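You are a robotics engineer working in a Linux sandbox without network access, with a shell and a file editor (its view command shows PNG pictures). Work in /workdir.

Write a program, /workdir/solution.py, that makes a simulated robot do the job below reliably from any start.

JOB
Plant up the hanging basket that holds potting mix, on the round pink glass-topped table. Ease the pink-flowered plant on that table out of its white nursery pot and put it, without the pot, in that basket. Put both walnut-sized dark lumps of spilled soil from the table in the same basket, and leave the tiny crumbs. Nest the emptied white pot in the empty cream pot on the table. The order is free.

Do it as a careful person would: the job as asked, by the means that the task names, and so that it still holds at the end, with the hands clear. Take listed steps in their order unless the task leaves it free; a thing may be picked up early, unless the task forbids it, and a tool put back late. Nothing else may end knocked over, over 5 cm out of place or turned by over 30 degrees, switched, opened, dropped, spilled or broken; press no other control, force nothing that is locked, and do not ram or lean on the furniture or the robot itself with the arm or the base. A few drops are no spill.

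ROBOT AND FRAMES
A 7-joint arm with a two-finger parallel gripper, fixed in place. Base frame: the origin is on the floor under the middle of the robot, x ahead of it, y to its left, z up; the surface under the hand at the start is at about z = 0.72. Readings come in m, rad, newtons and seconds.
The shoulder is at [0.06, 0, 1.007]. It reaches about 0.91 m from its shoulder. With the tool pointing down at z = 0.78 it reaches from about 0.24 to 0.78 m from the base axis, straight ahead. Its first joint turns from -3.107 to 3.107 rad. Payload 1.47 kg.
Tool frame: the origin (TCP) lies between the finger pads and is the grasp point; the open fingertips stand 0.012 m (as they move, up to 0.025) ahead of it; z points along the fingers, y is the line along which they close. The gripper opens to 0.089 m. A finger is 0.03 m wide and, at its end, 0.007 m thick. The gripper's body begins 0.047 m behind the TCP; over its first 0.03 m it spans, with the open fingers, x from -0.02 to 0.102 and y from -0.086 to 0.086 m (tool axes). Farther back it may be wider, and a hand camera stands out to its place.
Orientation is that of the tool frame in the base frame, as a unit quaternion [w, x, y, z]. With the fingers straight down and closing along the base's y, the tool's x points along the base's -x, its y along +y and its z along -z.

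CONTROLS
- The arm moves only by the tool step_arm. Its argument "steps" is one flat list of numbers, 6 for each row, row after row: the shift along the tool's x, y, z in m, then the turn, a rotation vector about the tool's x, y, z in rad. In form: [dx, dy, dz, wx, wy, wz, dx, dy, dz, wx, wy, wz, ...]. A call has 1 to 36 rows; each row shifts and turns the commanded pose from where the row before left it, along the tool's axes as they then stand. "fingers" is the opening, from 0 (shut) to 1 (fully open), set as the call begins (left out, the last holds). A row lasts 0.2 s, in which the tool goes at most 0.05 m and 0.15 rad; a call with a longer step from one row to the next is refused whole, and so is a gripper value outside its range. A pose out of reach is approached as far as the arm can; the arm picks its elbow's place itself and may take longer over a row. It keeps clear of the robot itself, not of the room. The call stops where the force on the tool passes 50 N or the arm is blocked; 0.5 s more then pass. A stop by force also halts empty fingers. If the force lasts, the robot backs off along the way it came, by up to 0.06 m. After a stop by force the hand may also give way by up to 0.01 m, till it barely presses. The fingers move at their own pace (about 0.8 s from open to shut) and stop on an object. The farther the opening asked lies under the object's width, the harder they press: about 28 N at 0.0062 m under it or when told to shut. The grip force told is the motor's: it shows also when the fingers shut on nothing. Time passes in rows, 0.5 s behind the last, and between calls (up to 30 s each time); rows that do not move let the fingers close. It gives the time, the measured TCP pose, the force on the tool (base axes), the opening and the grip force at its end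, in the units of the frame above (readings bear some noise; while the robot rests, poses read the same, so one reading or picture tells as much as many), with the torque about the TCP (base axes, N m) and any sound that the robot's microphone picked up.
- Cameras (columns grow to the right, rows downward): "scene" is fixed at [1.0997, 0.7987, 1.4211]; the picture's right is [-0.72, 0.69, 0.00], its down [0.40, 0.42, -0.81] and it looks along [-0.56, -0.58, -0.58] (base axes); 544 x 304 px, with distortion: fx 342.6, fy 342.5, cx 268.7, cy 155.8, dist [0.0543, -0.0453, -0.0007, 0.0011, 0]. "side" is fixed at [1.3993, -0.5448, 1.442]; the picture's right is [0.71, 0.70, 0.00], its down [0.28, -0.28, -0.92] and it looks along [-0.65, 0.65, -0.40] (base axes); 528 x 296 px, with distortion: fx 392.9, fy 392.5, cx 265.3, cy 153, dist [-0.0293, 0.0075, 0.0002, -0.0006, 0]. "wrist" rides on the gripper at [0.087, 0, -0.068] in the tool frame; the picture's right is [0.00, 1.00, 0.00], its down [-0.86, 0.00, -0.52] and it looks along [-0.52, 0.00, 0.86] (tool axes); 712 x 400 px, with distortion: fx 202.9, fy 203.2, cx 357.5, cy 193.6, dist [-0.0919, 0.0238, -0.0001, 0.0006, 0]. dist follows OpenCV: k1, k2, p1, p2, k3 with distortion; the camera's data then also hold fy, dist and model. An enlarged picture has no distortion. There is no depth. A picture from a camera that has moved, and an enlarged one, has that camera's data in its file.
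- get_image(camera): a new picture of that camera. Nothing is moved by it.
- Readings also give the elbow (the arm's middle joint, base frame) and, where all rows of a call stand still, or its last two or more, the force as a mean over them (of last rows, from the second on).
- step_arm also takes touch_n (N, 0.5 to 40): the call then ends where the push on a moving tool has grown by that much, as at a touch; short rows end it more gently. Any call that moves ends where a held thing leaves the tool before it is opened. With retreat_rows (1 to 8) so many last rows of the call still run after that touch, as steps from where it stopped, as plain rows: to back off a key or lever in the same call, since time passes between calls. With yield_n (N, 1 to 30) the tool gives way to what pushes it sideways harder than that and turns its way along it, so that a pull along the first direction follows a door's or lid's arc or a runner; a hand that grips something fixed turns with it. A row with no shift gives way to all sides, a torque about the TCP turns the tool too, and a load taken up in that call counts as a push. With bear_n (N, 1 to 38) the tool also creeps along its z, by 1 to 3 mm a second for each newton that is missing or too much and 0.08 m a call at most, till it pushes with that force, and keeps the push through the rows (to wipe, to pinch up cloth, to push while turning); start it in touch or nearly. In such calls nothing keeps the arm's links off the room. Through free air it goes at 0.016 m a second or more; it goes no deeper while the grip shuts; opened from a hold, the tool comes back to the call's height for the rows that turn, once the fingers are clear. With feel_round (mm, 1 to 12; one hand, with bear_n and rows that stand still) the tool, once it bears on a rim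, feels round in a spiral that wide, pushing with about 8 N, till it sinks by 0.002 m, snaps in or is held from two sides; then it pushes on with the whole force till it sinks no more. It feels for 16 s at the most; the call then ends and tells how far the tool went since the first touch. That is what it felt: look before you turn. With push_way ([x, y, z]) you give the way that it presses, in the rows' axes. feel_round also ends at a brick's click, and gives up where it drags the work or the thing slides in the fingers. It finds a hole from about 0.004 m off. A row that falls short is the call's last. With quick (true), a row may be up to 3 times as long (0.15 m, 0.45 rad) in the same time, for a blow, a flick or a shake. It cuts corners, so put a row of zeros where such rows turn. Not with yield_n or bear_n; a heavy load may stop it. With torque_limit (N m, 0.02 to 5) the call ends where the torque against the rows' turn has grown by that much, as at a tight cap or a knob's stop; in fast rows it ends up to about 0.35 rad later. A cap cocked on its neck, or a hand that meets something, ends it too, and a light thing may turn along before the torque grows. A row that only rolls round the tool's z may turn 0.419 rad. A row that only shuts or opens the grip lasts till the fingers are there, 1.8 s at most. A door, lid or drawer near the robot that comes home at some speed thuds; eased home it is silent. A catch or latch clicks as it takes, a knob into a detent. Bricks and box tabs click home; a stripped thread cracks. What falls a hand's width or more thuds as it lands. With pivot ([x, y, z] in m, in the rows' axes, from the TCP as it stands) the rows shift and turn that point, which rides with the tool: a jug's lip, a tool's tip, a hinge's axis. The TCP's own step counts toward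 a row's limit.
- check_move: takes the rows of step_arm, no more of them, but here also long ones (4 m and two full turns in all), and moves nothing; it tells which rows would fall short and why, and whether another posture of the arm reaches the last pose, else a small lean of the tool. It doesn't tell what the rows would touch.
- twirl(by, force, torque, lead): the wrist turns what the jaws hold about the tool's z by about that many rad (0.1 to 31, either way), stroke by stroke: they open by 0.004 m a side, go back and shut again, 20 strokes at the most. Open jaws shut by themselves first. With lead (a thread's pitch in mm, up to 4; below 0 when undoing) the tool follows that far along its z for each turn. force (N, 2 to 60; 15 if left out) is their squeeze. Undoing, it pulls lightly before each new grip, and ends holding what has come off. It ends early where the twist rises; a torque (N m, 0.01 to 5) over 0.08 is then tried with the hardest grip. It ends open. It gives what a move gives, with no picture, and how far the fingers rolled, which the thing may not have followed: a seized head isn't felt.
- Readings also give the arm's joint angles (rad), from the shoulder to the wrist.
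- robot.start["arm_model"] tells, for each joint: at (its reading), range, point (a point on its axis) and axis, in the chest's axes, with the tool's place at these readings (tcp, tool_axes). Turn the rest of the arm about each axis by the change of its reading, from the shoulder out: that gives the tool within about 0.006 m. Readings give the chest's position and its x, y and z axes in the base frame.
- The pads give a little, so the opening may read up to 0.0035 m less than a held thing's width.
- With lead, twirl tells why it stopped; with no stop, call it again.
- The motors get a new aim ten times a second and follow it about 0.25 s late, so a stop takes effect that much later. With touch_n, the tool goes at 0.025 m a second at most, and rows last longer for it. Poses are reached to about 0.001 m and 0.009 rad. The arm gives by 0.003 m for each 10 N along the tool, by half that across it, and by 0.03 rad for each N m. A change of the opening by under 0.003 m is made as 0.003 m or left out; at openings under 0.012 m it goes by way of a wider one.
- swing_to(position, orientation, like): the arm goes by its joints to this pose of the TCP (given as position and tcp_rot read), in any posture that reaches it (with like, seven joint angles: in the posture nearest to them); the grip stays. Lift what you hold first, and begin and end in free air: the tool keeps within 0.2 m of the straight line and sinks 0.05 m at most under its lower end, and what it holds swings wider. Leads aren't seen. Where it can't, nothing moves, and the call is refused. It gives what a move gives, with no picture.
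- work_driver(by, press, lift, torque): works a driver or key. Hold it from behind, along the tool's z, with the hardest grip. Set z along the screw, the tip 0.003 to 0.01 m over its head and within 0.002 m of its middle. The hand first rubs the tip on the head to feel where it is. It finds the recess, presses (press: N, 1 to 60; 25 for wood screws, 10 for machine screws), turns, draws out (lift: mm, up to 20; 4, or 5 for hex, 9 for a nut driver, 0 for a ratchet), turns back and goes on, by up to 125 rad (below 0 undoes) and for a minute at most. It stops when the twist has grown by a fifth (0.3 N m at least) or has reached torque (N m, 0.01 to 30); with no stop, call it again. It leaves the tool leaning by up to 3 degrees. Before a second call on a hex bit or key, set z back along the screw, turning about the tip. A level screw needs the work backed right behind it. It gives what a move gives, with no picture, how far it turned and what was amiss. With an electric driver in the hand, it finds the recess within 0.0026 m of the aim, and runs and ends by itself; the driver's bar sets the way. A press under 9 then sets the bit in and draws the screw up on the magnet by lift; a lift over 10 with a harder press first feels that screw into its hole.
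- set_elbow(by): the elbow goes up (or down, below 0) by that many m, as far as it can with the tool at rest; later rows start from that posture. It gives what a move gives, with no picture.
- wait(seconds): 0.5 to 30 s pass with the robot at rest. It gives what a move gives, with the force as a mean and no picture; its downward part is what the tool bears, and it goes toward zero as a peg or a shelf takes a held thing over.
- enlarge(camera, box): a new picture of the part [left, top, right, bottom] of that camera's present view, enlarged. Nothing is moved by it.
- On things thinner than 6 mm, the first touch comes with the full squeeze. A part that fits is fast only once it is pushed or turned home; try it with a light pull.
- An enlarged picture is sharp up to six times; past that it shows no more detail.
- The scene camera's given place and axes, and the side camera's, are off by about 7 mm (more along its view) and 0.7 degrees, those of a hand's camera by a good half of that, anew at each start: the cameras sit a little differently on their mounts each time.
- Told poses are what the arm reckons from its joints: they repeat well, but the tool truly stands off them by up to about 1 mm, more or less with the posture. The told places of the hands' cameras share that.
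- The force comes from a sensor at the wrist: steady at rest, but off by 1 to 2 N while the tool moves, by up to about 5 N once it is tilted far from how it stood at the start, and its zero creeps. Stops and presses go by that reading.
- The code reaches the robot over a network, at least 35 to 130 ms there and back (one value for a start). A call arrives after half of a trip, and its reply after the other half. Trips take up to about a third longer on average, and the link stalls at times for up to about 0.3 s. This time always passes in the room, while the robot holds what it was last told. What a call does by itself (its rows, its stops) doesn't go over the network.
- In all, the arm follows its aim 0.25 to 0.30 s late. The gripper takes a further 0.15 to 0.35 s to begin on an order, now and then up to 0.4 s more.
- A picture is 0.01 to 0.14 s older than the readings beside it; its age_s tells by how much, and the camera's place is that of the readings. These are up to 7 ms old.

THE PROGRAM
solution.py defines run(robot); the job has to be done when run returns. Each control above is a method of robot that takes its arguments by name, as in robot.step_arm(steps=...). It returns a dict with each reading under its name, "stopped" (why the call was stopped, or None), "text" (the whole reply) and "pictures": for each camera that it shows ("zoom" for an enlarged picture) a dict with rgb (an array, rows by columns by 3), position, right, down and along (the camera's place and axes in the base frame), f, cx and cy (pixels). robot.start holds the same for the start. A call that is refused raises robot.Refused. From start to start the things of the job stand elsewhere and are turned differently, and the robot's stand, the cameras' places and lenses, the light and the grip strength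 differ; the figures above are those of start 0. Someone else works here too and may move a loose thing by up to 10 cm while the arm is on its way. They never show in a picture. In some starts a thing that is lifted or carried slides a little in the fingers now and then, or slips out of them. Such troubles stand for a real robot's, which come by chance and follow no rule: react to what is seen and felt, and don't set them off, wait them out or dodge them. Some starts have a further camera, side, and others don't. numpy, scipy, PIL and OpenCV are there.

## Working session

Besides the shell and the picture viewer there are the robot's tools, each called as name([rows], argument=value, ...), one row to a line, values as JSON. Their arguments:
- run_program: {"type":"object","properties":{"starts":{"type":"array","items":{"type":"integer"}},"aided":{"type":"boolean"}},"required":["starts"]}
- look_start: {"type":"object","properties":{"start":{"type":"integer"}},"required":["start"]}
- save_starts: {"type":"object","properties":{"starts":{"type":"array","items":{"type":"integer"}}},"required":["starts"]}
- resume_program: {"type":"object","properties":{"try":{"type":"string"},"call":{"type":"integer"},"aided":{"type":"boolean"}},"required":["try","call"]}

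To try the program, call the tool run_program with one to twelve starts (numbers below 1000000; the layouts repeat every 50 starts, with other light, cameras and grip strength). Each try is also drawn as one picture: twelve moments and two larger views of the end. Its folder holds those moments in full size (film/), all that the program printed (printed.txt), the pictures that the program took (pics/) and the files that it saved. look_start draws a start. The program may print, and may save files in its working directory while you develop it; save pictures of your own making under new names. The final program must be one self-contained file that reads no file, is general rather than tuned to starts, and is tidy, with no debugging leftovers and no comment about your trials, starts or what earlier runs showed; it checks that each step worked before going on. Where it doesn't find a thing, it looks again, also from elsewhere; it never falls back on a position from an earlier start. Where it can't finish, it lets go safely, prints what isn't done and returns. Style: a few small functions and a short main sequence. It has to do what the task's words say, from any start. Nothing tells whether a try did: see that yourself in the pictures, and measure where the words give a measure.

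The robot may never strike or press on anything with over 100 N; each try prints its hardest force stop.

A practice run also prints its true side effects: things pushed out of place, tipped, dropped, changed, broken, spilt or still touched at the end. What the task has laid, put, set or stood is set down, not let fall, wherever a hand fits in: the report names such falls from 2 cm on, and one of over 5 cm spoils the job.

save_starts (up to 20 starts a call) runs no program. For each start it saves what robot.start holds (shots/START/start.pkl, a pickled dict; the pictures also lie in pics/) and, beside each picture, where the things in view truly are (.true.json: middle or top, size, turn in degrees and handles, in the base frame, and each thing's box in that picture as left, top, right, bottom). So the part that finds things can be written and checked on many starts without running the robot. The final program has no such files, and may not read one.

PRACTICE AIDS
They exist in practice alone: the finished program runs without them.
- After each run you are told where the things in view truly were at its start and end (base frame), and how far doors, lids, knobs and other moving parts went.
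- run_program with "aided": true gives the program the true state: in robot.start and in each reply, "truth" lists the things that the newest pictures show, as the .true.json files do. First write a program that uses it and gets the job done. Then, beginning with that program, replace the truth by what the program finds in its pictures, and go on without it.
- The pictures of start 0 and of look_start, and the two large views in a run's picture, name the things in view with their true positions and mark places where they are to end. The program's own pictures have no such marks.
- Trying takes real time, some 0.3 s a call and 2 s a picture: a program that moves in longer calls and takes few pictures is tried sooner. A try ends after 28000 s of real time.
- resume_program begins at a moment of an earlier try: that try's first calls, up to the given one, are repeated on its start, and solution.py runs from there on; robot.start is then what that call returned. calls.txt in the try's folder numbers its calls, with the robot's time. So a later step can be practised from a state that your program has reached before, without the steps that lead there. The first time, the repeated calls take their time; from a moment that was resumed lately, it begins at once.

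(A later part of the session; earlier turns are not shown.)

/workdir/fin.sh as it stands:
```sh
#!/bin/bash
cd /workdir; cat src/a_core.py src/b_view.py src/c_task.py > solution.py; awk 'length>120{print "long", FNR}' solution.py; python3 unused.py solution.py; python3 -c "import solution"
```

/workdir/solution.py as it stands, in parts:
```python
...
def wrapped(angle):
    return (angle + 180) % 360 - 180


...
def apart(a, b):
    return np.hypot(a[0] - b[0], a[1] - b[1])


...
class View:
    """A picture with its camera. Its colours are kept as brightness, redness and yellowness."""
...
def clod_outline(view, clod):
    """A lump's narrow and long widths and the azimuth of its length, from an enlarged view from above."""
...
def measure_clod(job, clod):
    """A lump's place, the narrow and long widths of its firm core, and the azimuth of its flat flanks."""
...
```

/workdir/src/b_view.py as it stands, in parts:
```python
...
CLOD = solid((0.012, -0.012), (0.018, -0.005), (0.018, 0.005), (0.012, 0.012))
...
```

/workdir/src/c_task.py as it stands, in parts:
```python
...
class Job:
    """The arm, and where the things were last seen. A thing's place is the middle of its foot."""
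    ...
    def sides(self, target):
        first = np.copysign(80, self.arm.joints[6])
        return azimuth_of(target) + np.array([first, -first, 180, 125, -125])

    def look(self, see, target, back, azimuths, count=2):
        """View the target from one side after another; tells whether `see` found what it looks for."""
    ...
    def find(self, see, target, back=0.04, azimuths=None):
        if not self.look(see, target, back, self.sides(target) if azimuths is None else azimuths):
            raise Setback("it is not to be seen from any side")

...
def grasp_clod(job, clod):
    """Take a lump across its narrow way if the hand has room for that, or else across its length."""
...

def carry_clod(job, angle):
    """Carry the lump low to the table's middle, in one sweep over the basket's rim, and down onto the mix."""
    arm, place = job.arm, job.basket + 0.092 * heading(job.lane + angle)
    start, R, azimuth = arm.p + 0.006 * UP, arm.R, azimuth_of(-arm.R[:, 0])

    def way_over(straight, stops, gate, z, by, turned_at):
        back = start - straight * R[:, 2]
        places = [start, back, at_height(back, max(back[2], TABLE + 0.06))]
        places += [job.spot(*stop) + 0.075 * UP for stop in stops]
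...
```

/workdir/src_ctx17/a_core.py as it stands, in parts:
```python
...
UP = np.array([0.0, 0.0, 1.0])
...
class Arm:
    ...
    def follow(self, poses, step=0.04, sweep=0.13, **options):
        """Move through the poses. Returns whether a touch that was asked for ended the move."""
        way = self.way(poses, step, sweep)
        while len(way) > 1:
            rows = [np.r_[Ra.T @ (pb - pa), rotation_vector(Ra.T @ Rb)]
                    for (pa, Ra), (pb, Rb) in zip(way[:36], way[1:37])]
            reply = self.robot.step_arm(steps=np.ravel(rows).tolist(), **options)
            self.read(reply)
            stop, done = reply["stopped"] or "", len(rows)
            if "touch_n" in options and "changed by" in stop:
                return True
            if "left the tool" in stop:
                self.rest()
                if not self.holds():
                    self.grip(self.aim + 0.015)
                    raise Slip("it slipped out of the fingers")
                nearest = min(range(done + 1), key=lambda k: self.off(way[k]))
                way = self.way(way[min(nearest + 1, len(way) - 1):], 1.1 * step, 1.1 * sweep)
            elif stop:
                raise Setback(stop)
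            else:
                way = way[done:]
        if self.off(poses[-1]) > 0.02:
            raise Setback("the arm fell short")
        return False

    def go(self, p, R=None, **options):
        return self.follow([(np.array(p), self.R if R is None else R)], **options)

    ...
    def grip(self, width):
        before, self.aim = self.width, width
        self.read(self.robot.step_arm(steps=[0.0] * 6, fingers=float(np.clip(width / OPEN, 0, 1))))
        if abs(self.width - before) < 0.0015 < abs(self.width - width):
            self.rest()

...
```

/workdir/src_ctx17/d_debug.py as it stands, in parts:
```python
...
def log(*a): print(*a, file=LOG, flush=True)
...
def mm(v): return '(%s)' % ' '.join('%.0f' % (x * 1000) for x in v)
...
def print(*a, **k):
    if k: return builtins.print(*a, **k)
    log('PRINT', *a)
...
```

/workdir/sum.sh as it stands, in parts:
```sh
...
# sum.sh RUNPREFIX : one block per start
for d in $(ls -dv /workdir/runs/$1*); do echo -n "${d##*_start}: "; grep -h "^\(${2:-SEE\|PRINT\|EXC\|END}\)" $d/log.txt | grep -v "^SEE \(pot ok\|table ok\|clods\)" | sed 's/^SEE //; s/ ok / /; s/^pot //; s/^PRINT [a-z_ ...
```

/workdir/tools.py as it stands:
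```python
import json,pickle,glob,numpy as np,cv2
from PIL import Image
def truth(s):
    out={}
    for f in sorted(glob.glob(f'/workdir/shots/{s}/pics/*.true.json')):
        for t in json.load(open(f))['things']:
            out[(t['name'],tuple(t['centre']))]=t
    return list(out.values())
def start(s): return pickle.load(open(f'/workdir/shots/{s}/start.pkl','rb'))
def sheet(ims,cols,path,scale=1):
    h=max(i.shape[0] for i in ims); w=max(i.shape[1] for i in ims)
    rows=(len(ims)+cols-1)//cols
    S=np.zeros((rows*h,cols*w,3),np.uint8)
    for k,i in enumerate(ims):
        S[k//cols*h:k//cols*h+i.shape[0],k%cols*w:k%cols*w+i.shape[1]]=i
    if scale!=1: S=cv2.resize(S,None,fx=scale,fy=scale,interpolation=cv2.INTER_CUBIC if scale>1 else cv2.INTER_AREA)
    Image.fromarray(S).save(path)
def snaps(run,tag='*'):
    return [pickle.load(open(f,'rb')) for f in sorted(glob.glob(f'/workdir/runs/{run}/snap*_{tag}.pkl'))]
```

```bash
cd /workdir && grep -n -B14 -A2 "missed the lump" runs/138_start125/log.txt | cut -d- -f2- | cut -c1-130; for s in 120 117; do grep -B6 "no longer" runs/138_start$s/log.txt | cut -c1-130; done; python3 - <<'E'
from tools import *
import glob
d='runs/137_start124/pics/'
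fs=sorted(glob.glob(d+'*zoom.png')); print(fs)
ws=sorted(glob.glob(d+'*wrist.png'))
ims=[]
for f in fs:
    im=Image.open(f).convert('RGB'); print(im.size); ims.append(np.array(im.resize((400,400))))
for f in fs:
    n=int(f.split('/')[-1][:3]); w=[x for x in ws if int(x.split('/')[-1][:3])>n][0]
    ims.append(np.array(Image.open(w).convert('RGB').crop((156,0,556,400))))
sheet(ims,4,'v/p.png',1)
E
```

```text
way gap 6 grasp_clod
42 (524 149 1070) F-0,0,0 w88.8/0 j 0.4 -0.0 1.4 
43 (524 149 1070) F-0,0,0 w62.0/0 j 0.4 -0.0 1.4 
44 (522 148 807) F0,0,0 w62.0/0 j 0.3 -0.0 1.4 
45 (522 148 808) F0,0,0 w62.0/0 j 0.3 -0.0 1.4 
47 (523 149 747) F0,0,0 w62.0/0 j 0.3 0.0 1.4  cl41(600 200 732 t0 y-68)
48 (524 149 747) F0,0,0 w44.8/0 j 0.3 0.0 1.4 
49 (524 149 747) F0,0,0 w32.8/0 j 0.3 0.0 1.4 
50 (524 149 747) F0,0,0 w28.8/0 j 0.3 0.0 1.4 
51 (524 149 747) F0,0,0 w24.8/0 j 0.3 0.0 1.4 
52 (524 149 747) F0,0,0 w20.8/0 j 0.3 0.0 1.4 
53 (524 149 747) F0,0,0 w16.8/0 j 0.3 0.0 1.4 
54 (524 149 747) F0,0,0 w54.8/0 j 0.3 0.0 1.4 
55 (524 148 1070) F0,0,-0 w54.8/0 j 0.3 0.0 1.4 
58:PRINT gather_clod: missed the lump
PHASE stand_clear
56 (558 164 1070) F0,0,0 w54.8/0 j 0.3 0.0 1.5 
42 (505 41 1070) F0,0,-0 w88.7/0 j 0.1 -0.0 2.3 
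43 (505 40 1071) F0,0,0 w62.1/0 j 0.1 -0.0 2.3 
44 (515 56 807) F-0,0,0 w62.1/0 j 0.1 -0.0 2.1  cl41(480 99 732 t0 y48)
45 (515 56 808) F-0,-0,0 w62.1/0 j 0.1 -0.0 2.1 
47 (515 56 808) F-0,0,0 w54.8/0 j 0.1 -0.0 2.1 
48 (503 39 1070) F0,0,-0 w54.8/0 j 0.1 0.0 2.3 
PRINT gather_clod: the lump is no longer there
72 (447 11 1070) F-1,0,-0 w88.7/0 j -0.0 0.0 0.3 
73 (446 11 1070) F-1,0,0 w61.5/0 j -0.0 0.0 0.3 
74 (445 11 807) F-0,0,0 w61.5/0 j -0.0 0.0 0.3  cl49(506 75 736 t0 y-20)
75 (446 11 807) F-0,0,0 w61.5/0 j -0.0 0.0 0.3 
77 (446 11 807) F-0,0,0 w54.8/0 j -0.0 0.0 0.3 
78 (445 9 1070) F-0,0,-0 w54.8/0 j -0.0 0.0 0.3 
PRINT gather_clod: the lump is no longer there
['runs/137_start124/pics/049_zoom.png', 'runs/137_start124/pics/087_zoom.png', 'runs/137_start124/pics/118_zoom.png', 'runs/137_start124/pics/149_zoom.png']
(712, 398)
(712, 398)
(712, 398)
(712, 398)
```

View /workdir/v/p.png

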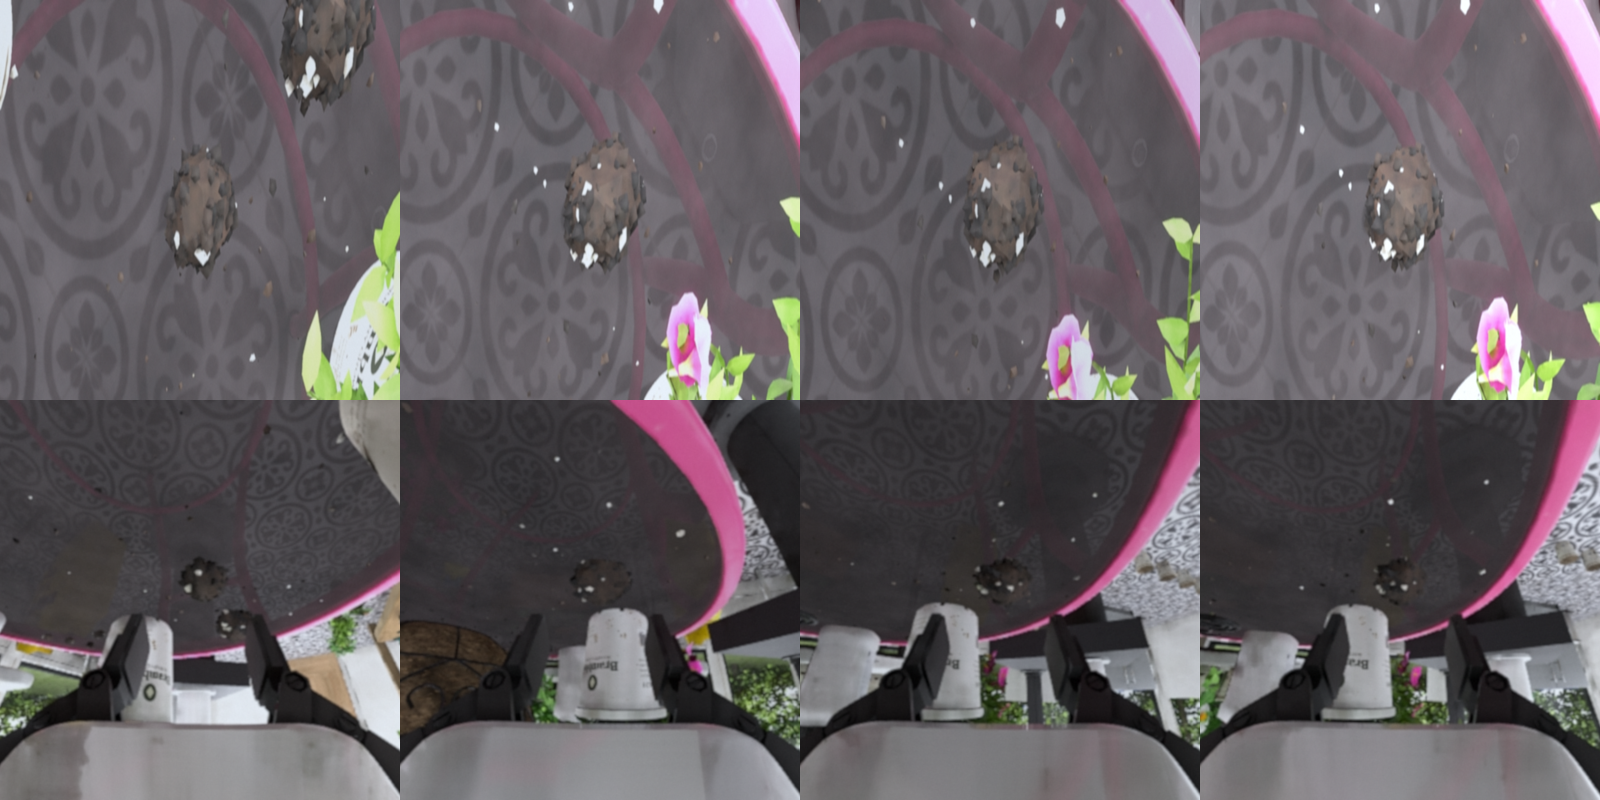

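```bash
cd /workdir && ./fin.sh; cat runs/137_start124/pics/087_zoom.json | head -c 900; echo; ls runs/*/zoom*.pkl | wc -l; cat > tz5.py <<'E'
import glob, pickle, numpy as np, cv2, sys
import solution as S
from solution import *
from tools import sheet
def load(f):
    d=pickle.load(open(f,'rb')); sn=sorted(glob.glob(f.rsplit('/',1)[0]+'/snap*measure_clod.pkl'))
    return d
rows=[]
for f in sorted(glob.glob('runs/1[0-9][0-9]_*/zoom*.pkl')):
    d=load(f); t=d['truth']
    if t['size'][0]==0 or apart(t['centre'],d['clod'])>0.02: continue
    v=View(d['zoom'])
    try: e,a=clod_outline(v,d['clod'])
    except Setback: print('none',f); continue
    rows.append((f,t['size'][0]*1000,t['tilt'],e[0]*1000,e[1]*1000,wrapped(2*(a-t['yaw']))/2))
pickle.dump(rows,open('v/rows.pkl','wb'))
for s in (41,49):
    r=np.array([x[3:] for x in rows if round(x[1])==s and x[2]<9]); print(s,len(r),np.percentile(r,[0,3,16,50,84,97,100],axis=0).round(1).T)
    print([(x[0][5:-4],*np.round(x[3:]).astype(int).tolist()) for x in rows if round(x[1])==s and x[2]<9 and abs(x[5]-np.median(r[:,2]))>13])
E
python3 tz5.py
```

```text
unused run
{"position": [0.5728, -0.0326, 1.1387], "right": [-0.9983, 0.0585, 0.0087], "down": [0.0547, 0.8569, 0.5125], "along": [0.0226, 0.5121, -0.8587], "f": 1061.6, "cx": 115.0, "cy": 589.6, "age_s": 0.024}
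388
none runs/102_start24/zoom051.pkl
41 147 [[ 38.7  39.5  40.3  40.9  41.5  42.1  42.3]
 [ 43.1  43.6  44.4  45.2  45.8  46.1  46.2]
 [-21.9 -14.    4.3   9.1  12.3  15.8  17.6]]
[('102_start23/zoom021', 39, 46, -22), ('134_start98/zoom193', 40, 43, -14), ('138_start125/zoom106', 42, 46, -20), ('138_start125/zoom127', 42, 46, -21), ('138_start125/zoom148', 42, 46, -13), ('138_start125/zoom165', 42, 46, -20)]
49 145 [[ 44.6  45.1  45.9  46.6  47.6  49.5  49.9]
 [ 49.9  51.2  52.2  52.7  53.5  54.4  56.1]
 [-28.3 -18.8  -8.8  -4.7  -1.9   5.8  12.7]]
[('118_start66/zoom071', 48, 53, -18), ('118_start68/zoom091', 46, 50, -19), ('121_start66/zoom069', 49, 53, -20), ('121_start70/zoom132', 50, 53, 13), ('121_start70/zoom168', 48, 51, 10), ('123_start74/zoom071', 49, 53, -19), ('134_start103/zoom106', 48, 53, -24), ('134_start103/zoom123', 47, 53, -28), ('138_start124/zoom071', 48, 51, -21)]
```

```bash
cd /workdir && cat an97.py; ls -d runs/09[4-9]* | tr '\n' ' '; echo; tail -32 runs/097*/solution.py | tail -34; python3 an97.py 2>&1 | tail -30 | cut -c1-200
```

```text
import glob,sys,numpy as np
rows=[]
for d in sorted(glob.glob('runs/%s_*'%sys.argv[1])):
    c=-1; first=False; L=[]
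    for l in open(d+'/log.txt'):
        if l.startswith('CLOD'): c+=1; first=True
        if l.startswith('LAD') and first: print(d[5:],c,l[4:].strip()[:130]); first=False
        if l.startswith('TRY'):
            t=l.split(); L.append([c]+[float(x) for x in t[1:9]])
    L=np.array(L); ok=(L[:,7]==0)&(L[:,5]>1.5); g=np.median(L[ok,6]/L[ok,5])
    print('   gain %.1f n %d pulses %d L %d'%(g,len(L),L[:,7].sum(),L[:,8].sum()))
    rows+= [np.r_[g,r] for r in L]
R=np.array(rows) # g c k W under gap err F pulse L
ub=[0.8,1.3,1.8,2.3,2.8,3.5,4.5,5.5,7.1]
print('under',ub)
for name,m in (('gap<9',R[:,5]<9),('gap16',R[:,5]==16),('gap35',R[:,5]==35),('g<2.3',R[:,0]<2.3),('g>2.3',R[:,0]>=2.3),('W>33',R[:,3]>33)):
    print(name,*['%2d/%-3d'%(R[k,8].sum(),k.sum()) for a,b in zip(ub,ub[1:]) for k in [m&(R[:,4]>=a)&(R[:,4]<b)]])
runs/094_start15 runs/095_start15 runs/096_start15 runs/097_start0 runs/097_start13 runs/097_start14 runs/097_start21 runs/097_start3 runs/097_start4 runs/098_start15 runs/099_start21 
Traceback (most recent call last):
  File "/workdir/an97.py", line 3, in <module>
    for d in sorted(glob.glob('runs/%s_*'%sys.argv[1])):
                                          ~~~~~~~~^^^
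IndexError: list index out of rangetail: option used in invalid context -- 3
```

```bash
cd /workdir && python3 an97.py 097 | cut -c1-170; for r in 095_start15 097_start0 098_start15; do echo "== $r"; awk '/^def probe/{f=1} f' runs/$r/solution.py | head -40; done; grep -h "^TRY" runs/097_*/log.txt | awk '$8==1' | head -14
```

```text
097_start0 0 38.0:38.3/1,38.3/2
097_start0 1 38.0:38.0/1,38.0/1 37.0:36.4/18,36.7/0 36.5:36.4/1,36.4/1 36.0:36.4/1,36.4/0 35.5:36.4/1,36.4/1
   gain 3.0 n 140 pulses 6 L 5
097_start13 0 42.5:42.6/1,42.6/1 42.0:42.6/1,42.6/0 39.5:39.5/1,39.5/1 39.0:39.1/1,39.1/1 38.0:37.6/2,37.6/2
097_start13 1 38.0:38.0/1,38.0/0 37.0:37.6/1,38.0/1
   gain 2.8 n 133 pulses 13 L 6
097_start14 0 43.0:44.0/1,44.0/1 42.5:43.6/2,43.6/1
097_start14 1 37.5:37.6/1,37.6/1 36.5:37.6/2,37.6/1
   gain 1.8 n 140 pulses 2 L 0
097_start21 0 40.0:40.0/0,40.0/1 39.5:39.2/1,39.2/1 38.5:39.2/2,39.2/2
097_start21 1 37.5:38.1/1,38.1/1
   gain 2.1 n 140 pulses 3 L 0
097_start3 0 38.5:38.7/0,38.7/1 38.0:38.5/2,38.1/2
097_start3 1 37.5:37.6/1,37.6/1 37.0:37.6/2,37.6/2
   gain 2.9 n 104 pulses 18 L 8
097_start4 0 37.5:38.1/1,38.1/1
097_start4 1 40.5:40.0/1,40.0/0 39.5:40.0/1,40.0/1 39.0:39.7/2,39.7/2
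   gain 2.6 n 123 pulses 9 L 2
under [0.8, 1.3, 1.8, 2.3, 2.8, 3.5, 4.5, 5.5, 7.1]
gap<9  1/22   3/23   5/22   1/25   2/28   0/64   0/54   0/22 
gap16  5/26   4/20   7/26   3/29   0/36   2/47   1/47   0/30 
gap35  1/28   3/22   6/25   2/19   1/42   1/59   2/42   1/22 
g<2.3  1/24   2/21   0/27   1/18   0/31   0/51   0/56   1/52 
g>2.3  6/52   8/44  18/46   5/55   3/75   3/119  3/87   0/22 
W>33  6/52   7/48   9/50   3/51   2/70   2/123  2/106  1/62 
== 095_start15
def probe(robot):
    r0 = robot.robot; rng = np.random.default_rng(2); W = 38.0; sg = [1]
    def S(r): return '%s%.1f/%.0f' % ('L' if r['stopped'] else '', r['grip_width'] * 1000, r['finger_force'])
    def close(asked, gap, mode):
        t0 = r0.step_arm(steps=[0.0] * 6, fingers=min(1, (asked + gap) / 89.0))['time_s']; sg[0] *= -1
        R = [r0.step_arm(steps=[0.0005 * sg[0] * mode] + [0.0] * 5, fingers=asked / 89.0)] + [r0.wait(seconds=0.5) for _ in range(4)]
        return R, R[0]['time_s'] - t0
    for k in range(60):
        under = rng.choice([1.8, 2.4]); gap = 16; asked = W - under; mode = 1 if k < 12 else k % 2
        R, t = close(asked, gap, mode); c = R[-1]
        new = c['grip_width'] * 1000 + c['finger_force'] / 5; F = c['finger_force']
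        log('SEQ', 'm%d W%.1f a%.1f t%.1f' % (mode, W, asked, t), *map(S, R), 'Fz%.1f' % c['ft_force'][2], 'DENT' * bool(new < W - 0.9))
        if F > 1.3: W = new if new < W - 0.9 else 0.75 * W + 0.25 * new
        else:
            while F < 1.3 and asked > 18:
                asked -= 0.6; R, t = close(asked, 5, 1); c = R[-1]; F = c['finger_force']
            W = c['grip_width'] * 1000 + F / 5
        if W < 21: break
== 097_start0
def probe(robot):
    job = Job(robot); arm = job.arm; rng = np.random.default_rng(NO); r0 = robot.robot
    survey(job); job.look(job.see_clods, job.table, 0.15, job.sides(job.table))
    def S(r): return '%s%.1f/%.0f' % ('L' if r['stopped'] else '', r['grip_width'] * 1000, r['finger_force'])
    def close(asked, gap):
        r0.step_arm(steps=[0.0] * 6, fingers=min(0.75, (asked + gap) / 89.0))
        a = r0.step_arm(steps=[0.0] * 6, fingers=asked / 89.0); b = r0.wait(seconds=0.5)
        return a, b
    def ladder(asked):
        out = []
        while asked > 17:
            a, c = close(asked, 4)
            if a['stopped'] or max(a['finger_force'], c['finger_force']) > 0.75: out.append('%.1f:%s,%s' % (asked, S(a), S(c)))
            if c['finger_force'] > 1.2: break
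            asked -= 0.5
        log('LAD', *out)
        return c['grip_width'] * 1000 + c['finger_force'] / 5
    def trials(arm, width):
        log('CLOD'); W = ladder(43); gain = 2.5
        for k in range(70):
            if W < 21: break
            most = min(9.5 / gain + 1.9, 7); under = rng.uniform(0.8, most); gap = rng.choice([under + 1.5, 16, 35]); gap = max(gap, 3.3); asked = W - under
            a, c = close(asked, gap); F = c['finger_force']; w = c['grip_width'] * 1000; new = w + F / 5
            pulse = bool(a['stopped']) or new < W - 1.0 or a['finger_force'] > F + 4
            log('TRY %d %.1f %.2f %.1f %.2f %.2f %d %d' % (k, W, under, gap, w - asked, F, pulse, bool(a['stopped'])), S(a), S(c))
            if F > 1.3:
                W = new if pulse else 0.6 * W + 0.4 * new
                if w - asked > 1.5: gain = 0.7 * gain + 0.3 * F / (w - asked)
            else: W = ladder(asked - 0.3)
        arm.grip(0.055); return True
    globals()['close_on_clod'] = trials
    for clod in list(job.clods)[:2]:
        job.clods = [c for c in job.clods if c is not clod]
        try: grasp_clod(job, clod)
        except Setback as e: log('PRINT', e)
        arm.go(arm.p - 0.1 * arm.R[:, 2])
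== 098_start15
def probe(robot):
    r0 = robot.robot; rng = np.random.default_rng(5); W = 38.0
    def S(r): return '%s%.1f/%.0f' % ('L' if r['stopped'] else '', r['grip_width'] * 1000, r['finger_force'])
    out = []
    for k in range(90):
        under = rng.uniform(3.0, 4.6); gap = under + (rng.choice([1.5, 3, 5]) if k < 60 else rng.choice([3, 12])); asked = W - under
        r0.step_arm(steps=[0.0] * 6, fingers=(asked + gap) / 89.0)
        a = r0.step_arm(steps=[0.0] * 6, fingers=asked / 89.0); c = r0.wait(seconds=0.5); F = c['finger_force']; new = c['grip_width'] * 1000 + F / 5
        pulse = bool(a['stopped']) or new < W - 1.0 or a['finger_force'] > F + 4
        log('SEQ %d W%.1f u%.1f g%.1f' % (k, W, under, gap - under), S(a), S(c), 'PULSE' * pulse)
        if F > 1.3: W = new if pulse else 0.7 * W + 0.3 * new
        else: W -= 4.5
        if W < 21: break
TRY 10 36.4 1.46 3.3 -0.26 0.00 1 0 32.8/20 34.7/0
TRY 21 34.8 1.27 16.0 -0.39 0.40 1 1 L33.1/0 33.1/0
TRY 16 36.8 2.17 35.0 -1.51 0.10 1 1 L43.2/1 33.1/0
TRY 25 35.3 1.46 35.0 0.53 1.20 1 1 L36.4/2 34.4/1
TRY 31 34.7 1.15 16.0 0.83 1.60 1 1 L34.0/2 34.4/2
TRY 63 35.0 2.34 16.0 1.04 1.00 1 1 L33.7/1 33.7/1
TRY 0 38.1 5.04 35.0 2.64 6.20 1 0 35.7/9 35.7/6
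TRY 2 36.9 2.11 3.6 -0.18 0.10 1 0 32.3/18 34.6/0
TRY 19 33.4 1.33 35.0 0.20 0.10 1 1 L35.3/0 32.3/0
TRY 20 30.7 1.80 3.3 0.04 0.20 1 1 L35.0/2 28.9/0
TRY 35 25.8 1.87 16.0 -0.08 0.70 1 0 23.6/23 23.9/1
TRY 49 22.0 2.11 16.0 1.03 2.10 1 0 20.9/11 20.9/2
TRY 61 21.6 3.03 35.0 4.64 2.00 1 0 20.1/12 23.2/2
TRY 62 23.6 5.02 16.0 0.82 0.90 1 0 19.4/1 19.4/1
```

```bash
cd /workdir; cat > src/p19.py <<'E'
def probe(robot):
    job = Job(robot); arm = job.arm
    job.find(job.see_table, job.table, 0.15); job.look(job.see_mounting, job.pots["cream"], 0.04, job.sides(job.pots["cream"]), 3); job.look(job.see_clods, job.table, 0.15, job.sides(job.table))
    def lump():
        t = min((t for t in robot.last['truth'] if t['name'] == 'soil clod'), key=lambda t: apart(t['centre'], arm.p))
        return t
    def state(p0):
        t = lump(); return 'dz%.1f w%.1f/%.1f Fz%.1f c%s t%d y%d' % (1000 * (arm.p[2] - p0[2]), arm.width * 1000, arm.squeeze, arm.force[2], mm(arm.R.T @ (np.array(t['centre']) - p0)), t['tilt'], t['yaw'])
    def trials(arm, width):
        p0, R = arm.p.copy(), arm.R.copy(); log('W CLOD est %.1f pitch %.0f' % (width * 1000, np.degrees(np.arccos(-R[2, 2]))), lump()['size'])
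        arm.grip(width + 0.006); log('W pre', state(p0)); jams = 0
        for w in np.arange(width + 0.002, width - 0.0075, -0.001):
            arm.grip(width + 0.007); arm.go(p0 + 0.026 * UP, R); arm.grip(w); w0 = arm.width; f0 = arm.force[2]
            try: hit = arm.go(p0, R, step=0.0015, touch_n=4)
            except Setback as e: hit = 'S'
            s = state(p0); ok = ''
            if arm.squeeze > 0.9:
                z = lump()['centre'][2]
                try: arm.go(arm.p + 0.012 * UP, R, step=0.006); ok = 'LIFT %.0f w%.1f/%.1f' % (1000 * (lump()['centre'][2] - z), arm.width * 1000, arm.squeeze); arm.go(arm.p - 0.0115 * UP, R, step=0.004)
                except Setback: ok = 'SLIP'
            log('W %.1f(%.1f) f0 %.1f' % (w * 1000, w0 * 1000, f0), 'HIT' * bool(hit), s, ok)
            jams += hit and arm.p[2] > p0[2] + 0.008
            if jams >= 2: break
        arm.grip(0.055); return True
    globals()['close_on_clod'] = trials
    for clod in list(job.clods)[:2]:
        job.clods = [c for c in job.clods if c is not clod]
        try: grasp_clod(job, clod)
        except Setback as e: log('PRINT', e)
        arm.go(arm.p - 0.1 * arm.R[:, 2])
E
./b.sh a_core.py b_view.py c_task.py d_debug.py p19.py
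```

```text
(no output)
```

run_program(starts=[124,117,118], aided=true)

```text
start 124: the program ran to its end; ended at 217 s after 127 calls; force stops 0; side effects: none; picture: runs/139_start124/film.png
truly, at the start (base frame, m): pink calibrachoa plant middle [0.413, 0.158, 0.776], turned -45.0 degrees; planted hanging basket middle [0.679, 0.379, 0.798], turned -35.0 degrees; soil clod middle [0.48, 0.051, 0.736], turned 13.0 degrees; soil clod middle [0.549, 0.109, 0.732], turned 15.0 degrees; pink calibrachoa nursery pot middle [0.413, 0.158, 0.781], turned -165.0 degrees; spare nursery pot middle [0.707, 0.057, 0.781], turned -45.0 degrees; plant food jar lid middle [0.395, 0.393, 0.88], turned -39.0 degrees; plant label middle [0.417, 0.373, 0.89], turned 51.0 degrees; pink calibrachoa shoots middle [0.412, 0.221, 0.901], turned to 0.2 degrees (shut 0.0, open -50.0); pink calibrachoa shoots middle [0.343, 0.166, 0.874], turned to 0.2 degrees (shut 0.0, open -50.0); plant food jar middle [0.395, 0.393, 0.803], turned -39.0 degrees; pink calibrachoa shoots middle [0.474, 0.154, 0.904], turned to 0.1 degrees (shut 0.0, open -50.0); pink calibrachoa shoots middle [0.419, 0.096, 0.896], turned to 0.1 degrees (shut 0.0, open -50.0)
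truly, at the end (base frame, m): pink calibrachoa plant middle [0.413, 0.158, 0.776], turned -45.0 degrees; planted hanging basket middle [0.679, 0.379, 0.798], turned -35.0 degrees; soil clod middle [0.484, 0.053, 0.736], turned 13.0 degrees; soil clod middle [0.534, 0.112, 0.732], turned 17.0 degrees; pink calibrachoa nursery pot middle [0.413, 0.158, 0.781], turned -165.0 degrees; spare nursery pot middle [0.707, 0.057, 0.781], turned -45.0 degrees; pink calibrachoa shoots middle [0.474, 0.154, 0.904], turned to 0.1 degrees (shut 0.0, open -50.0); pink calibrachoa shoots middle [0.419, 0.096, 0.896], turned to 0.1 degrees (shut 0.0, open -50.0); pink calibrachoa shoots middle [0.412, 0.221, 0.901], turned to 0.2 degrees (shut 0.0, open -50.0); pink calibrachoa shoots middle [0.343, 0.166, 0.874], turned to 0.2 degrees (shut 0.0, open -50.0); soil crumb middle [0.382, 0.219, 0.725], turned -45.0 degrees; basket hanger cord middle [0.498, 0.391, 0.723]; plant label middle [0.417, 0.373, 0.89], turned 51.0 degrees; plant food jar lid middle [0.395, 0.393, 0.88], turned -39.0 degrees; plant food jar middle [0.395, 0.393, 0.803], turned -39.0 degrees; basket hanger hook middle [0.481, 0.474, 0.723], turned 15.0 degrees
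truly, parts that move: pink calibrachoa shoots turns from 0 (shut) to -50 (open) degrees: 0.2 at the start, 0.2 to 0.2 on the way, 0.2 at the end; pink calibrachoa shoots turns from 0 (shut) to -50 (open) degrees: 0.2 at the start, 0.2 to 0.2 on the way, 0.2 at the end; pink calibrachoa shoots turns from 0 (shut) to -50 (open) degrees: 0.1 at the start, 0.1 to 0.1 on the way, 0.1 at the end; pink calibrachoa shoots turns from 0 (shut) to -50 (open) degrees: 0.1 at the start, 0.1 to 0.1 on the way, 0.1 at the end

start 117: the program ran to its end; ended at 144 s after 87 calls; force stops 0; side effects: none; picture: runs/139_start117/film.png
truly, at the start (base frame, m): pink calibrachoa plant middle [0.378, 0.193, 0.776], turned -45.0 degrees; planted hanging basket middle [0.643, 0.415, 0.798], turned -35.0 degrees; soil clod middle [0.441, 0.006, 0.737], turned -32.0 degrees; soil clod middle [0.531, 0.05, 0.732], turned 91.0 degrees; pink calibrachoa nursery pot middle [0.378, 0.193, 0.781], turned -165.0 degrees; spare nursery pot middle [0.672, 0.092, 0.781], turned -45.0 degrees; pink calibrachoa shoots middle [0.376, 0.256, 0.901], turned to 0.2 degrees (shut 0.0, open -50.0); plant label middle [0.382, 0.409, 0.89], turned 51.0 degrees; plant food jar lid middle [0.36, 0.428, 0.88], turned -39.0 degrees; pink calibrachoa shoots middle [0.307, 0.202, 0.874], turned to 0.2 degrees (shut 0.0, open -50.0); pink calibrachoa shoots middle [0.438, 0.189, 0.904], turned to 0.1 degrees (shut 0.0, open -50.0); pink calibrachoa shoots middle [0.383, 0.132, 0.896], turned to 0.1 degrees (shut 0.0, open -50.0); plant food jar middle [0.36, 0.428, 0.803], turned -39.0 degrees
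truly, at the end (base frame, m): pink calibrachoa plant middle [0.378, 0.193, 0.776], turned -45.0 degrees; planted hanging basket middle [0.643, 0.415, 0.798], turned -35.0 degrees; soil clod middle [0.459, 0.073, 0.736], turned -46.0 degrees; soil clod middle [0.534, 0.05, 0.732], turned 91.0 degrees; pink calibrachoa nursery pot middle [0.378, 0.193, 0.781], turned -165.0 degrees; spare nursery pot middle [0.672, 0.092, 0.781], turned -45.0 degrees; pink calibrachoa shoots middle [0.438, 0.189, 0.904], turned to 0.1 degrees (shut 0.0, open -50.0); pink calibrachoa shoots middle [0.383, 0.132, 0.896], turned to 0.1 degrees (shut 0.0, open -50.0); pink calibrachoa shoots middle [0.376, 0.256, 0.901], turned to 0.2 degrees (shut 0.0, open -50.0); pink calibrachoa shoots middle [0.307, 0.202, 0.874], turned to 0.2 degrees (shut 0.0, open -50.0); soil crumb middle [0.305, 0.203, 0.725], turned -45.0 degrees; plant label middle [0.382, 0.409, 0.89], turned 51.0 degrees; basket hanger cord middle [0.462, 0.427, 0.723]; plant food jar lid middle [0.36, 0.428, 0.88], turned -39.0 degrees; plant food jar middle [0.36, 0.428, 0.803], turned -39.0 degrees
truly, parts that move: pink calibrachoa shoots turns from 0 (shut) to -50 (open) degrees: 0.2 at the start, 0.2 to 0.2 on the way, 0.2 at the end; pink calibrachoa shoots turns from 0 (shut) to -50 (open) degrees: 0.2 at the start, 0.2 to 0.2 on the way, 0.2 at the end; pink calibrachoa shoots turns from 0 (shut) to -50 (open) degrees: 0.1 at the start, 0.1 to 0.1 on the way, 0.1 at the end; pink calibrachoa shoots turns from 0 (shut) to -50 (open) degrees: 0.1 at the start, 0.1 to 0.1 on the way, 0.1 at the end

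start 118: the program ran to its end; ended at 191 s after 117 calls; force stops 0; side effects: none; picture: runs/139_start118/film.png
truly, at the start (base frame, m): pink calibrachoa plant middle [0.378, 0.193, 0.776], turned -45.0 degrees; planted hanging basket middle [0.643, 0.415, 0.798], turned -35.0 degrees; soil clod middle [0.382, 0.036, 0.737], turned 28.0 degrees; soil clod middle [0.484, 0.034, 0.732], turned 70.0 degrees; pink calibrachoa nursery pot middle [0.378, 0.193, 0.781], turned -165.0 degrees; spare nursery pot middle [0.672, 0.092, 0.781], turned -45.0 degrees; pink calibrachoa shoots middle [0.383, 0.132, 0.896], turned to 0.1 degrees (shut 0.0, open -50.0); pink calibrachoa shoots middle [0.438, 0.189, 0.904], turned to 0.1 degrees (shut 0.0, open -50.0); pink calibrachoa shoots middle [0.307, 0.202, 0.874], turned to 0.2 degrees (shut 0.0, open -50.0); pink calibrachoa shoots middle [0.376, 0.256, 0.901], turned to 0.2 degrees (shut 0.0, open -50.0); plant label middle [0.382, 0.409, 0.89], turned 51.0 degrees
truly, at the end (base frame, m): pink calibrachoa plant middle [0.378, 0.193, 0.776], turned -45.0 degrees; planted hanging basket middle [0.643, 0.415, 0.798], turned -35.0 degrees; soil clod middle [0.385, 0.035, 0.737], turned 34.0 degrees; soil clod middle [0.485, 0.033, 0.732], turned 71.0 degrees; pink calibrachoa nursery pot middle [0.378, 0.193, 0.781], turned -165.0 degrees; spare nursery pot middle [0.672, 0.092, 0.781], turned -45.0 degrees; pink calibrachoa shoots middle [0.383, 0.132, 0.896], turned to 0.1 degrees (shut 0.0, open -50.0); pink calibrachoa shoots middle [0.307, 0.202, 0.874], turned to 0.2 degrees (shut 0.0, open -50.0); pink calibrachoa shoots middle [0.438, 0.189, 0.904], turned to 0.1 degrees (shut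 0.0, open -50.0); soil crumb middle [0.305, 0.203, 0.725], turned -45.0 degrees; pink calibrachoa shoots middle [0.376, 0.256, 0.901], turned to 0.2 degrees (shut 0.0, open -50.0); soil crumb middle [0.287, 0.244, 0.724], turned -45.0 degrees; plant label middle [0.382, 0.409, 0.89], turned 51.0 degrees; plant food jar lid middle [0.36, 0.428, 0.88], turned -39.0 degrees; plant food jar middle [0.36, 0.428, 0.803], turned -39.0 degrees
truly, parts that move: pink calibrachoa shoots turns from 0 (shut) to -50 (open) degrees: 0.1 at the start, 0.1 to 0.1 on the way, 0.1 at the end; pink calibrachoa shoots turns from 0 (shut) to -50 (open) degrees: 0.1 at the start, 0.1 to 0.1 on the way, 0.1 at the end; pink calibrachoa shoots turns from 0 (shut) to -50 (open) degrees: 0.2 at the start, 0.2 to 0.2 on the way, 0.2 at the end; pink calibrachoa shoots turns from 0 (shut) to -50 (open) degrees: 0.2 at the start, 0.2 to 0.2 on the way, 0.2 at the end
```

```bash
cd /workdir; for d in runs/139_*; do echo "== $d"; grep -h "^W \|^PRINT\|^EXC" $d/log.txt | cut -c3-120; done
```

```text
== runs/139_start117
INT the lump is no longer there
CLOD est 36.0 pitch 0 [0.041, 0.039, 0.025]
pre dz-0.3 w42.0/0.2 Fz0.2 c(5 2 15) t0 y91
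38.0(38.0) f0 0.4  dz-0.8 w38.0/0.3 Fz0.5 c(5 -0 15) t0 y92 
37.0(37.2) f0 0.2 HIT dz2.9 w38.0/1.2 Fz0.1 c(6 -0 14) t0 y91 LIFT 13 w38.0/1.2
36.0(35.5) f0 0.2 HIT dz4.5 w36.7/1.9 Fz-0.2 c(5 -1 14) t0 y92 LIFT 12 w36.7/1.9
35.0(34.8) f0 0.2 HIT dz6.5 w35.5/0.8 Fz0.3 c(6 -0 14) t0 y91 
34.0(34.5) f0 -0.3 HIT dz7.5 w34.8/2.6 Fz-0.3 c(6 -0 14) t0 y91 LIFT 12 w34.8/2.8
33.0(32.5) f0 0.0 HIT dz9.3 w33.5/1.9 Fz-0.3 c(6 -0 14) t0 y91 LIFT 12 w33.5/1.2
== runs/139_start118
CLOD est 36.5 pitch 0 [0.041, 0.039, 0.025]
pre dz0.0 w42.8/0.0 Fz-0.1 c(-1 1 15) t0 y70
38.5(38.8) f0 -0.2  dz0.1 w38.8/0.0 Fz0.0 c(-1 0 15) t0 y70 
37.5(38.0) f0 0.0  dz-0.8 w38.4/0.7 Fz0.3 c(-1 1 15) t0 y71 
36.5(35.9) f0 -0.1 HIT dz4.8 w36.9/1.8 Fz0.0 c(-0 -0 14) t0 y71 LIFT 12 w37.2/1.4
35.5(35.5) f0 -0.2 HIT dz5.8 w36.5/1.2 Fz-0.1 c(-0 -0 15) t0 y71 LIFT 13 w36.5/1.0
34.5(34.4) f0 -0.1 HIT dz7.3 w35.2/1.7 Fz-0.1 c(-0 -0 14) t0 y71 LIFT 12 w35.2/1.5
33.5(34.0) f0 0.1 HIT dz8.0 w34.0/4.3 Fz-0.2 c(-0 -0 14) t0 y72 LIFT 12 w34.8/2.3
CLOD est 37.7 pitch 24 [0.049, 0.04, 0.032]
pre dz0.1 w44.1/0.0 Fz0.0 c(5 1 12) t7 y28
39.7(40.1) f0 0.0  dz0.3 w40.1/0.1 Fz0.2 c(5 1 12) t7 y28 
38.7(38.8) f0 -0.1  dz0.4 w38.8/0.0 Fz0.0 c(5 1 12) t7 y28 
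37.7(38.0) f0 -0.1 HIT dz1.2 w38.4/1.0 Fz-0.3 c(5 -0 12) t7 y30 LIFT 12 w38.4/1.4
36.7(36.5) f0 0.0 HIT dz7.8 w36.9/0.5 Fz-0.3 c(5 -0 11) t7 y31 
35.7(35.5) f0 0.0 HIT dz7.8 w36.5/1.8 Fz-0.1 c(5 -0 11) t7 y33 LIFT 12 w36.5/1.3
34.7(34.4) f0 0.0 HIT dz10.6 w34.4/0.0 Fz0.2 c(4 -2 13) t6 y34 
== runs/139_start124
CLOD est 45.0 pitch 32 [0.049, 0.04, 0.032]
pre dz0.1 w50.8/0.0 Fz0.4 c(5 2 13) t0 y12
47.0(46.8) f0 0.3  dz0.3 w47.2/0.8 Fz1.3 c(5 -0 13) t0 y11 
46.0(46.4) f0 0.4 HIT dz2.5 w46.8/0.1 Fz0.1 c(5 1 13) t0 y11 
45.0(44.8) f0 0.3 HIT dz8.3 w45.2/1.1 Fz-0.1 c(4 1 12) t0 y11 LIFT 12 w45.2/1.7
44.0(44.0) f0 0.3 HIT dz9.6 w44.4/9.3 Fz0.4 c(4 2 13) t0 y13 LIFT 11 w44.4/1.6
CLOD est 36.1 pitch 24 [0.041, 0.039, 0.025]
pre dz0.4 w42.0/0.0 Fz-0.2 c(3 2 18) t0 y14
38.1(38.0) f0 -0.2  dz0.3 w38.0/0.1 Fz-0.1 c(2 -0 19) t0 y14 
37.1(36.8) f0 -0.3  dz0.7 w37.2/0.7 Fz1.2 c(2 0 19) t0 y15 
36.1(36.4) f0 -0.4  dz0.9 w36.8/1.3 Fz1.8 c(2 -1 18) t0 y16 LIFT 0 w36.4/0.1
35.1(35.2) f0 -0.2 HIT dz2.2 w35.6/0.9 Fz0.9 c(0 -1 19) t0 y19 
34.1(33.6) f0 -0.3 HIT dz3.5 w33.6/0.1 Fz-0.2 c(-2 -1 20) t0 y17 
33.1(32.8) f0 0.1 HIT dz3.4 w33.2/1.2 Fz1.1 c(-2 -2 21) t0 y18 LIFT 0 w32.8/0.0
32.1(31.6) f0 -0.2 HIT dz3.2 w32.0/0.7 Fz0.1 c(-4 -1 21) t0 y17 
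31.1(30.8) f0 0.0 HIT dz4.7 w30.8/0.0 Fz0.0 c(-6 -1 22) t0 y16 
30.1(30.0) f0 -0.1 HIT dz4.1 w30.4/1.1 Fz0.9 c(-8 -1 23) t0 y16 LIFT 0 w30.0/0.1
29.1(28.8) f0 -0.1 HIT dz4.7 w29.2/1.0 Fz0.2 c(-10 -1 24) t0 y16 LIFT 0 w28.8/0.0
```

```bash
cd /workdir; for r in 127 133 134 135; do for d in $(ls -dv runs/${r}_*); do echo -n "${d##*/}: "; grep -h "^SEE \(cl\(41\|49\)\|g[0-9]\|held\)\|^PRINT\|^SEE gap" $d/log.txt | grep -v "g7[0-9]\.\|g6[0-9]\." | sed 's/^SEE //; s/^PRINT [a-z_]*: /!/; s/it slipped out of the fingers/SLIP/; s/the lump is no longer there/gone/; s/ grasp_clod//; s/ carry_clod/c/' | cut -c1-30 | paste -sd'|'; done; done | sed 's/_start/ /' | cut -c1-420
```

```text
127 78: cl49 48x52 a-7|g33.3:36.9/12|cl41 42x45 a-0|g33.0:36.9/9|gap 3c|!something is in the hand's wa|!SLIP
127 79: cl49 46x52 a-1|g33.2:37.6/12|cl41 40x45 a10|gap 0|g31.6:36.0/12|gap 1c
127 80: cl49 47x53 a0|g33.3:37.6/10|cl41 42x45 a9|!gone|cl41 40x46 a9|gap 4|g31.4:35.2/9|gap 4c
127 81: cl41 41x45 a11|g31.8:34.8/6|cl49 47x51 a-4|!gone|cl49 49x59 a23|g33.4:37.1/8
127 82: cl41 41x46 a11|g31.9:35.3/7|cl49 47x54 a-1|g33.3:37.5/11
127 83: cl49 47x53 a3|g40.7:45.1/12|!SLIP|cl41 40x44 a6|g32.8:34.9/4|!SLIP|cl41 40x44 a14|g32.9:38.1/11|!no lump is to be seen there f|!no lump is to be seen there f|!no lump is to be seen there f|!no lump is to be seen there f|!no lump is to be seen there f|!no lump is to be seen there f|!no lump is to be seen there f|!no lump is to be seen there f|!no lump is to be seen there f|!no lump is to be seen there f|!no lu
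127 84: cl49 46x53 a-6|g33.2:35.3/11|cl41 41x45 a10|gap 0|g31.8:34.3/6|gap -0c
127 85: cl41 41x45 a13|g31.8:35.6/13|cl49 47x54 a-7|g33.3:36.7/11
127 86: cl41 41x44 a6|g31.7:34.4/8|cl49 45x52 a1|g40.7:44.0/12
127 87: cl49 46x54 a3|g33.1:36.3/14|cl41 41x45 a10|gap 1|g31.8:34.8/9|gap 4c|!there is no room for the hand|!there is no room for the hand|!there is no room for the hand|!there is no room for the hand|!there is no room for the hand|PRINT not done: the white pot 
133 93: cl41 40x44 a12|g32.8:36.8/6|cl49 47x52 a-3|!gone|cl49 45x54 a3|gap -7|g41.1:42.9/3|g37.9:42.0/8|gap -12c|!SLIP|cl49 41x51 a9 t147|g41.1:45.5/7
133 94: cl41 41x45 a9|g34.3:37.8/13|cl49 47x53 a-5|gap 3|g34.2:37.4/14|gap 4c
133 95: cl49 47x53 a-1|g34.2:36.5/10|cl41 41x46 a13|g33.0:35.2/4
133 96: cl49 47x52 a-2|g34.2:37.7/8|cl41 41x44 a4|g33.1:36.4/8|!the pot is no longer there
133 97: cl49 47x53 a0|gap 4|g34.2:36.7/10|cl41 40x46 a18|g32.9:34.8/5
133 98: cl49 46x53 a1|g34.2:36.7/7|!SLIP|cl49 50x56 a69 t142|gap 2|g45.7:46.7/3|g34.2:40.8/15|gap -1c|cl41 41x44 a3|g33.0:33.5/1|g29.8:32.0/6|!SLIP|cl41 40x44 a3|g34.3:38.0/8
133 99: cl41 41x46 a8|g33.1:36.7/7|cl49 46x58 a3|g34.2:37.3/6|!SLIP
133 100: cl41 40x45 a13|g32.9:36.4/10|cl49 46x52 a-11|g34.2:38.0/10
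133 101: cl49 46x53 a3|g34.2:37.2/7|cl41 41x45 a6|!gone|cl41 41x45 a14|g33.1:37.2/7
133 102: cl49 46x52 a-2|g34.2:38.0/8|cl41 40x45 a13|g33.0:37.3/10
133 103: cl41 42x46 a8|g33.3:36.7/8|cl49 48x54 a-2|g34.2:37.5/11
133 104: cl49 47x53 a-1|g34.2:37.7/9|!SLIP|cl49 43x56 a9 t150|gap -8|g33.7:37.9/13|gap -6c|cl41 41x46 a12|g33.0:36.4/8
134 95: cl49 47x53 a0|g34.2:36.5/10|held 36.5/8|cl49 43x52 a-5 t142|!there is no room for the hand|cl49 43x51 a-2 t142|!there is no room for the hand|cl49 42x51 a-3 t142|!there is no room for the hand|cl49 43x51 a-2 t142|!there is no room for the hand|cl41 40x46 a12|g33.0:36.5/10|!stopped in row 6: the force o|cl41 36x45 a0 t145|g32.1:33.6/3|g28.9:32.3/11|held 32.0/11|cl41 41x45 a15|g33.7:36.5/8|held 36.5/9|cl41 41x4
134 97: cl49 47x53 a0|gap 4|g34.2:37.2/10|held 37.2/9|cl49 46x54 a-1|gap -7|g38.5:38.7/0L|g34.5:36.0/5|!stopped in row 5: the force o|cl49 41x50 a-6 t141|!there is no room for the hand|cl49 41x49 a-7 t141|!there is no room for the hand|cl49 42x50 a-7 t141|!there is no room for the hand|cl41 40x46 a17|g32.9:36.5/10|held 36.0/9|cl41 40x46 a10|gap -3|g38.1:39.3/2|g34.9:37.5/8|held 37.2/7|cl41 39x44 a11|!there is no room
134 98: cl49 46x53 a-4|g34.2:36.7/6|held 36.7/6|cl49 49x64 a26|!there is no room for the hand|cl49 47x57 a17|gap -8|g35.3:36.7/4|held 36.7/4|cl49 42x51 a6 t147|g34.7:36.7/4|held 37.2/4|cl49 46x53 a-0|g38.3:38.7/1|g35.1:38.0/7|!SLIP|cl41 41x44 a-0|gap 2|g33.1:34.5/3|g29.9:33.5/8|held 33.5/8|cl41 39x45 a14|gap -2|g37.5:39.3/3|g34.3:38.0/8|held 38.0/7|cl41 40x43 a-20|gap -7|g32.0:35.2/8|held 34.8/7|cl41 39x42 a-1 t145|!
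134 100: cl49 46x52 a-11|!gone|cl49 47x53 a8|g36.0:38.8/6|held 38.8/7|cl49 47x53 a-5|gap 1|g43.5:43.2/15|g40.3:48.8/2L|g37.1:40.0/7|held 40.0/7|cl49 40x49 a7 t142|g45.3:46.0/2|g42.1:44.8/6|held 44.8/6|cl49 45x60 a3 t43|gap 2|g33.9:36.8/6|gap -2c|cl41 41x45 a6|gap 5|g34.3:38.4/10|!stopped in row 11: the force |cl41 41x45 a9|!there is no room for the hand|cl41 41x44 a10|!there is no room for the hand|cl41 41x44 a11|!th
134 103: cl49 48x54 a1|!gone|cl49 48x54 a0|gap 2|g36.6:38.9/7|held 38.9/7|cl49 44x49 a1 t142|g36.0:37.2/2|g32.8:36.1/9|held 35.6/8|cl49 49x54 a-6|gap -7|!something is under the finger|cl49 49x55 a-5|gap -7|!something is under the finger|cl41 42x46 a7|g33.4:36.4/9|!SLIP|cl41 41x46 a8|gap -8|g38.7:40.0/2|g35.5:38.9/8|held 38.4/9|cl41 42x46 a11|g38.1:38.4/1|g34.1:37.2/7|!stopped in row 14: the force |cl41 42x46 a5|!ther
134 104: cl49 47x53 a-2|g34.2:37.2/11|!stopped in row 12: the force |cl49 47x53 a2|gap -4|g39.1:39.6/2|g35.9:37.2/4|!SLIP|cl49 35x52 a-5 t92|g31.6:31.6/0L|g27.6:28.8/2|g24.4:28.0/9|!stopped in row 7: the force o|cl49 36x53 a-6 t122|gap 0|g29.0:29.5/4|g25.8:28.8/8|held 28.8/8|cl49 39x56 a1 t122|gap -7|g27.3:29.5/7|gap -8c|cl41 40x46 a7|g32.8:36.4/9|!stopped in row 13: the force |cl41 30x46 a5 t77|gap -5|g22.9:25.6/6|h
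135 98: 
```

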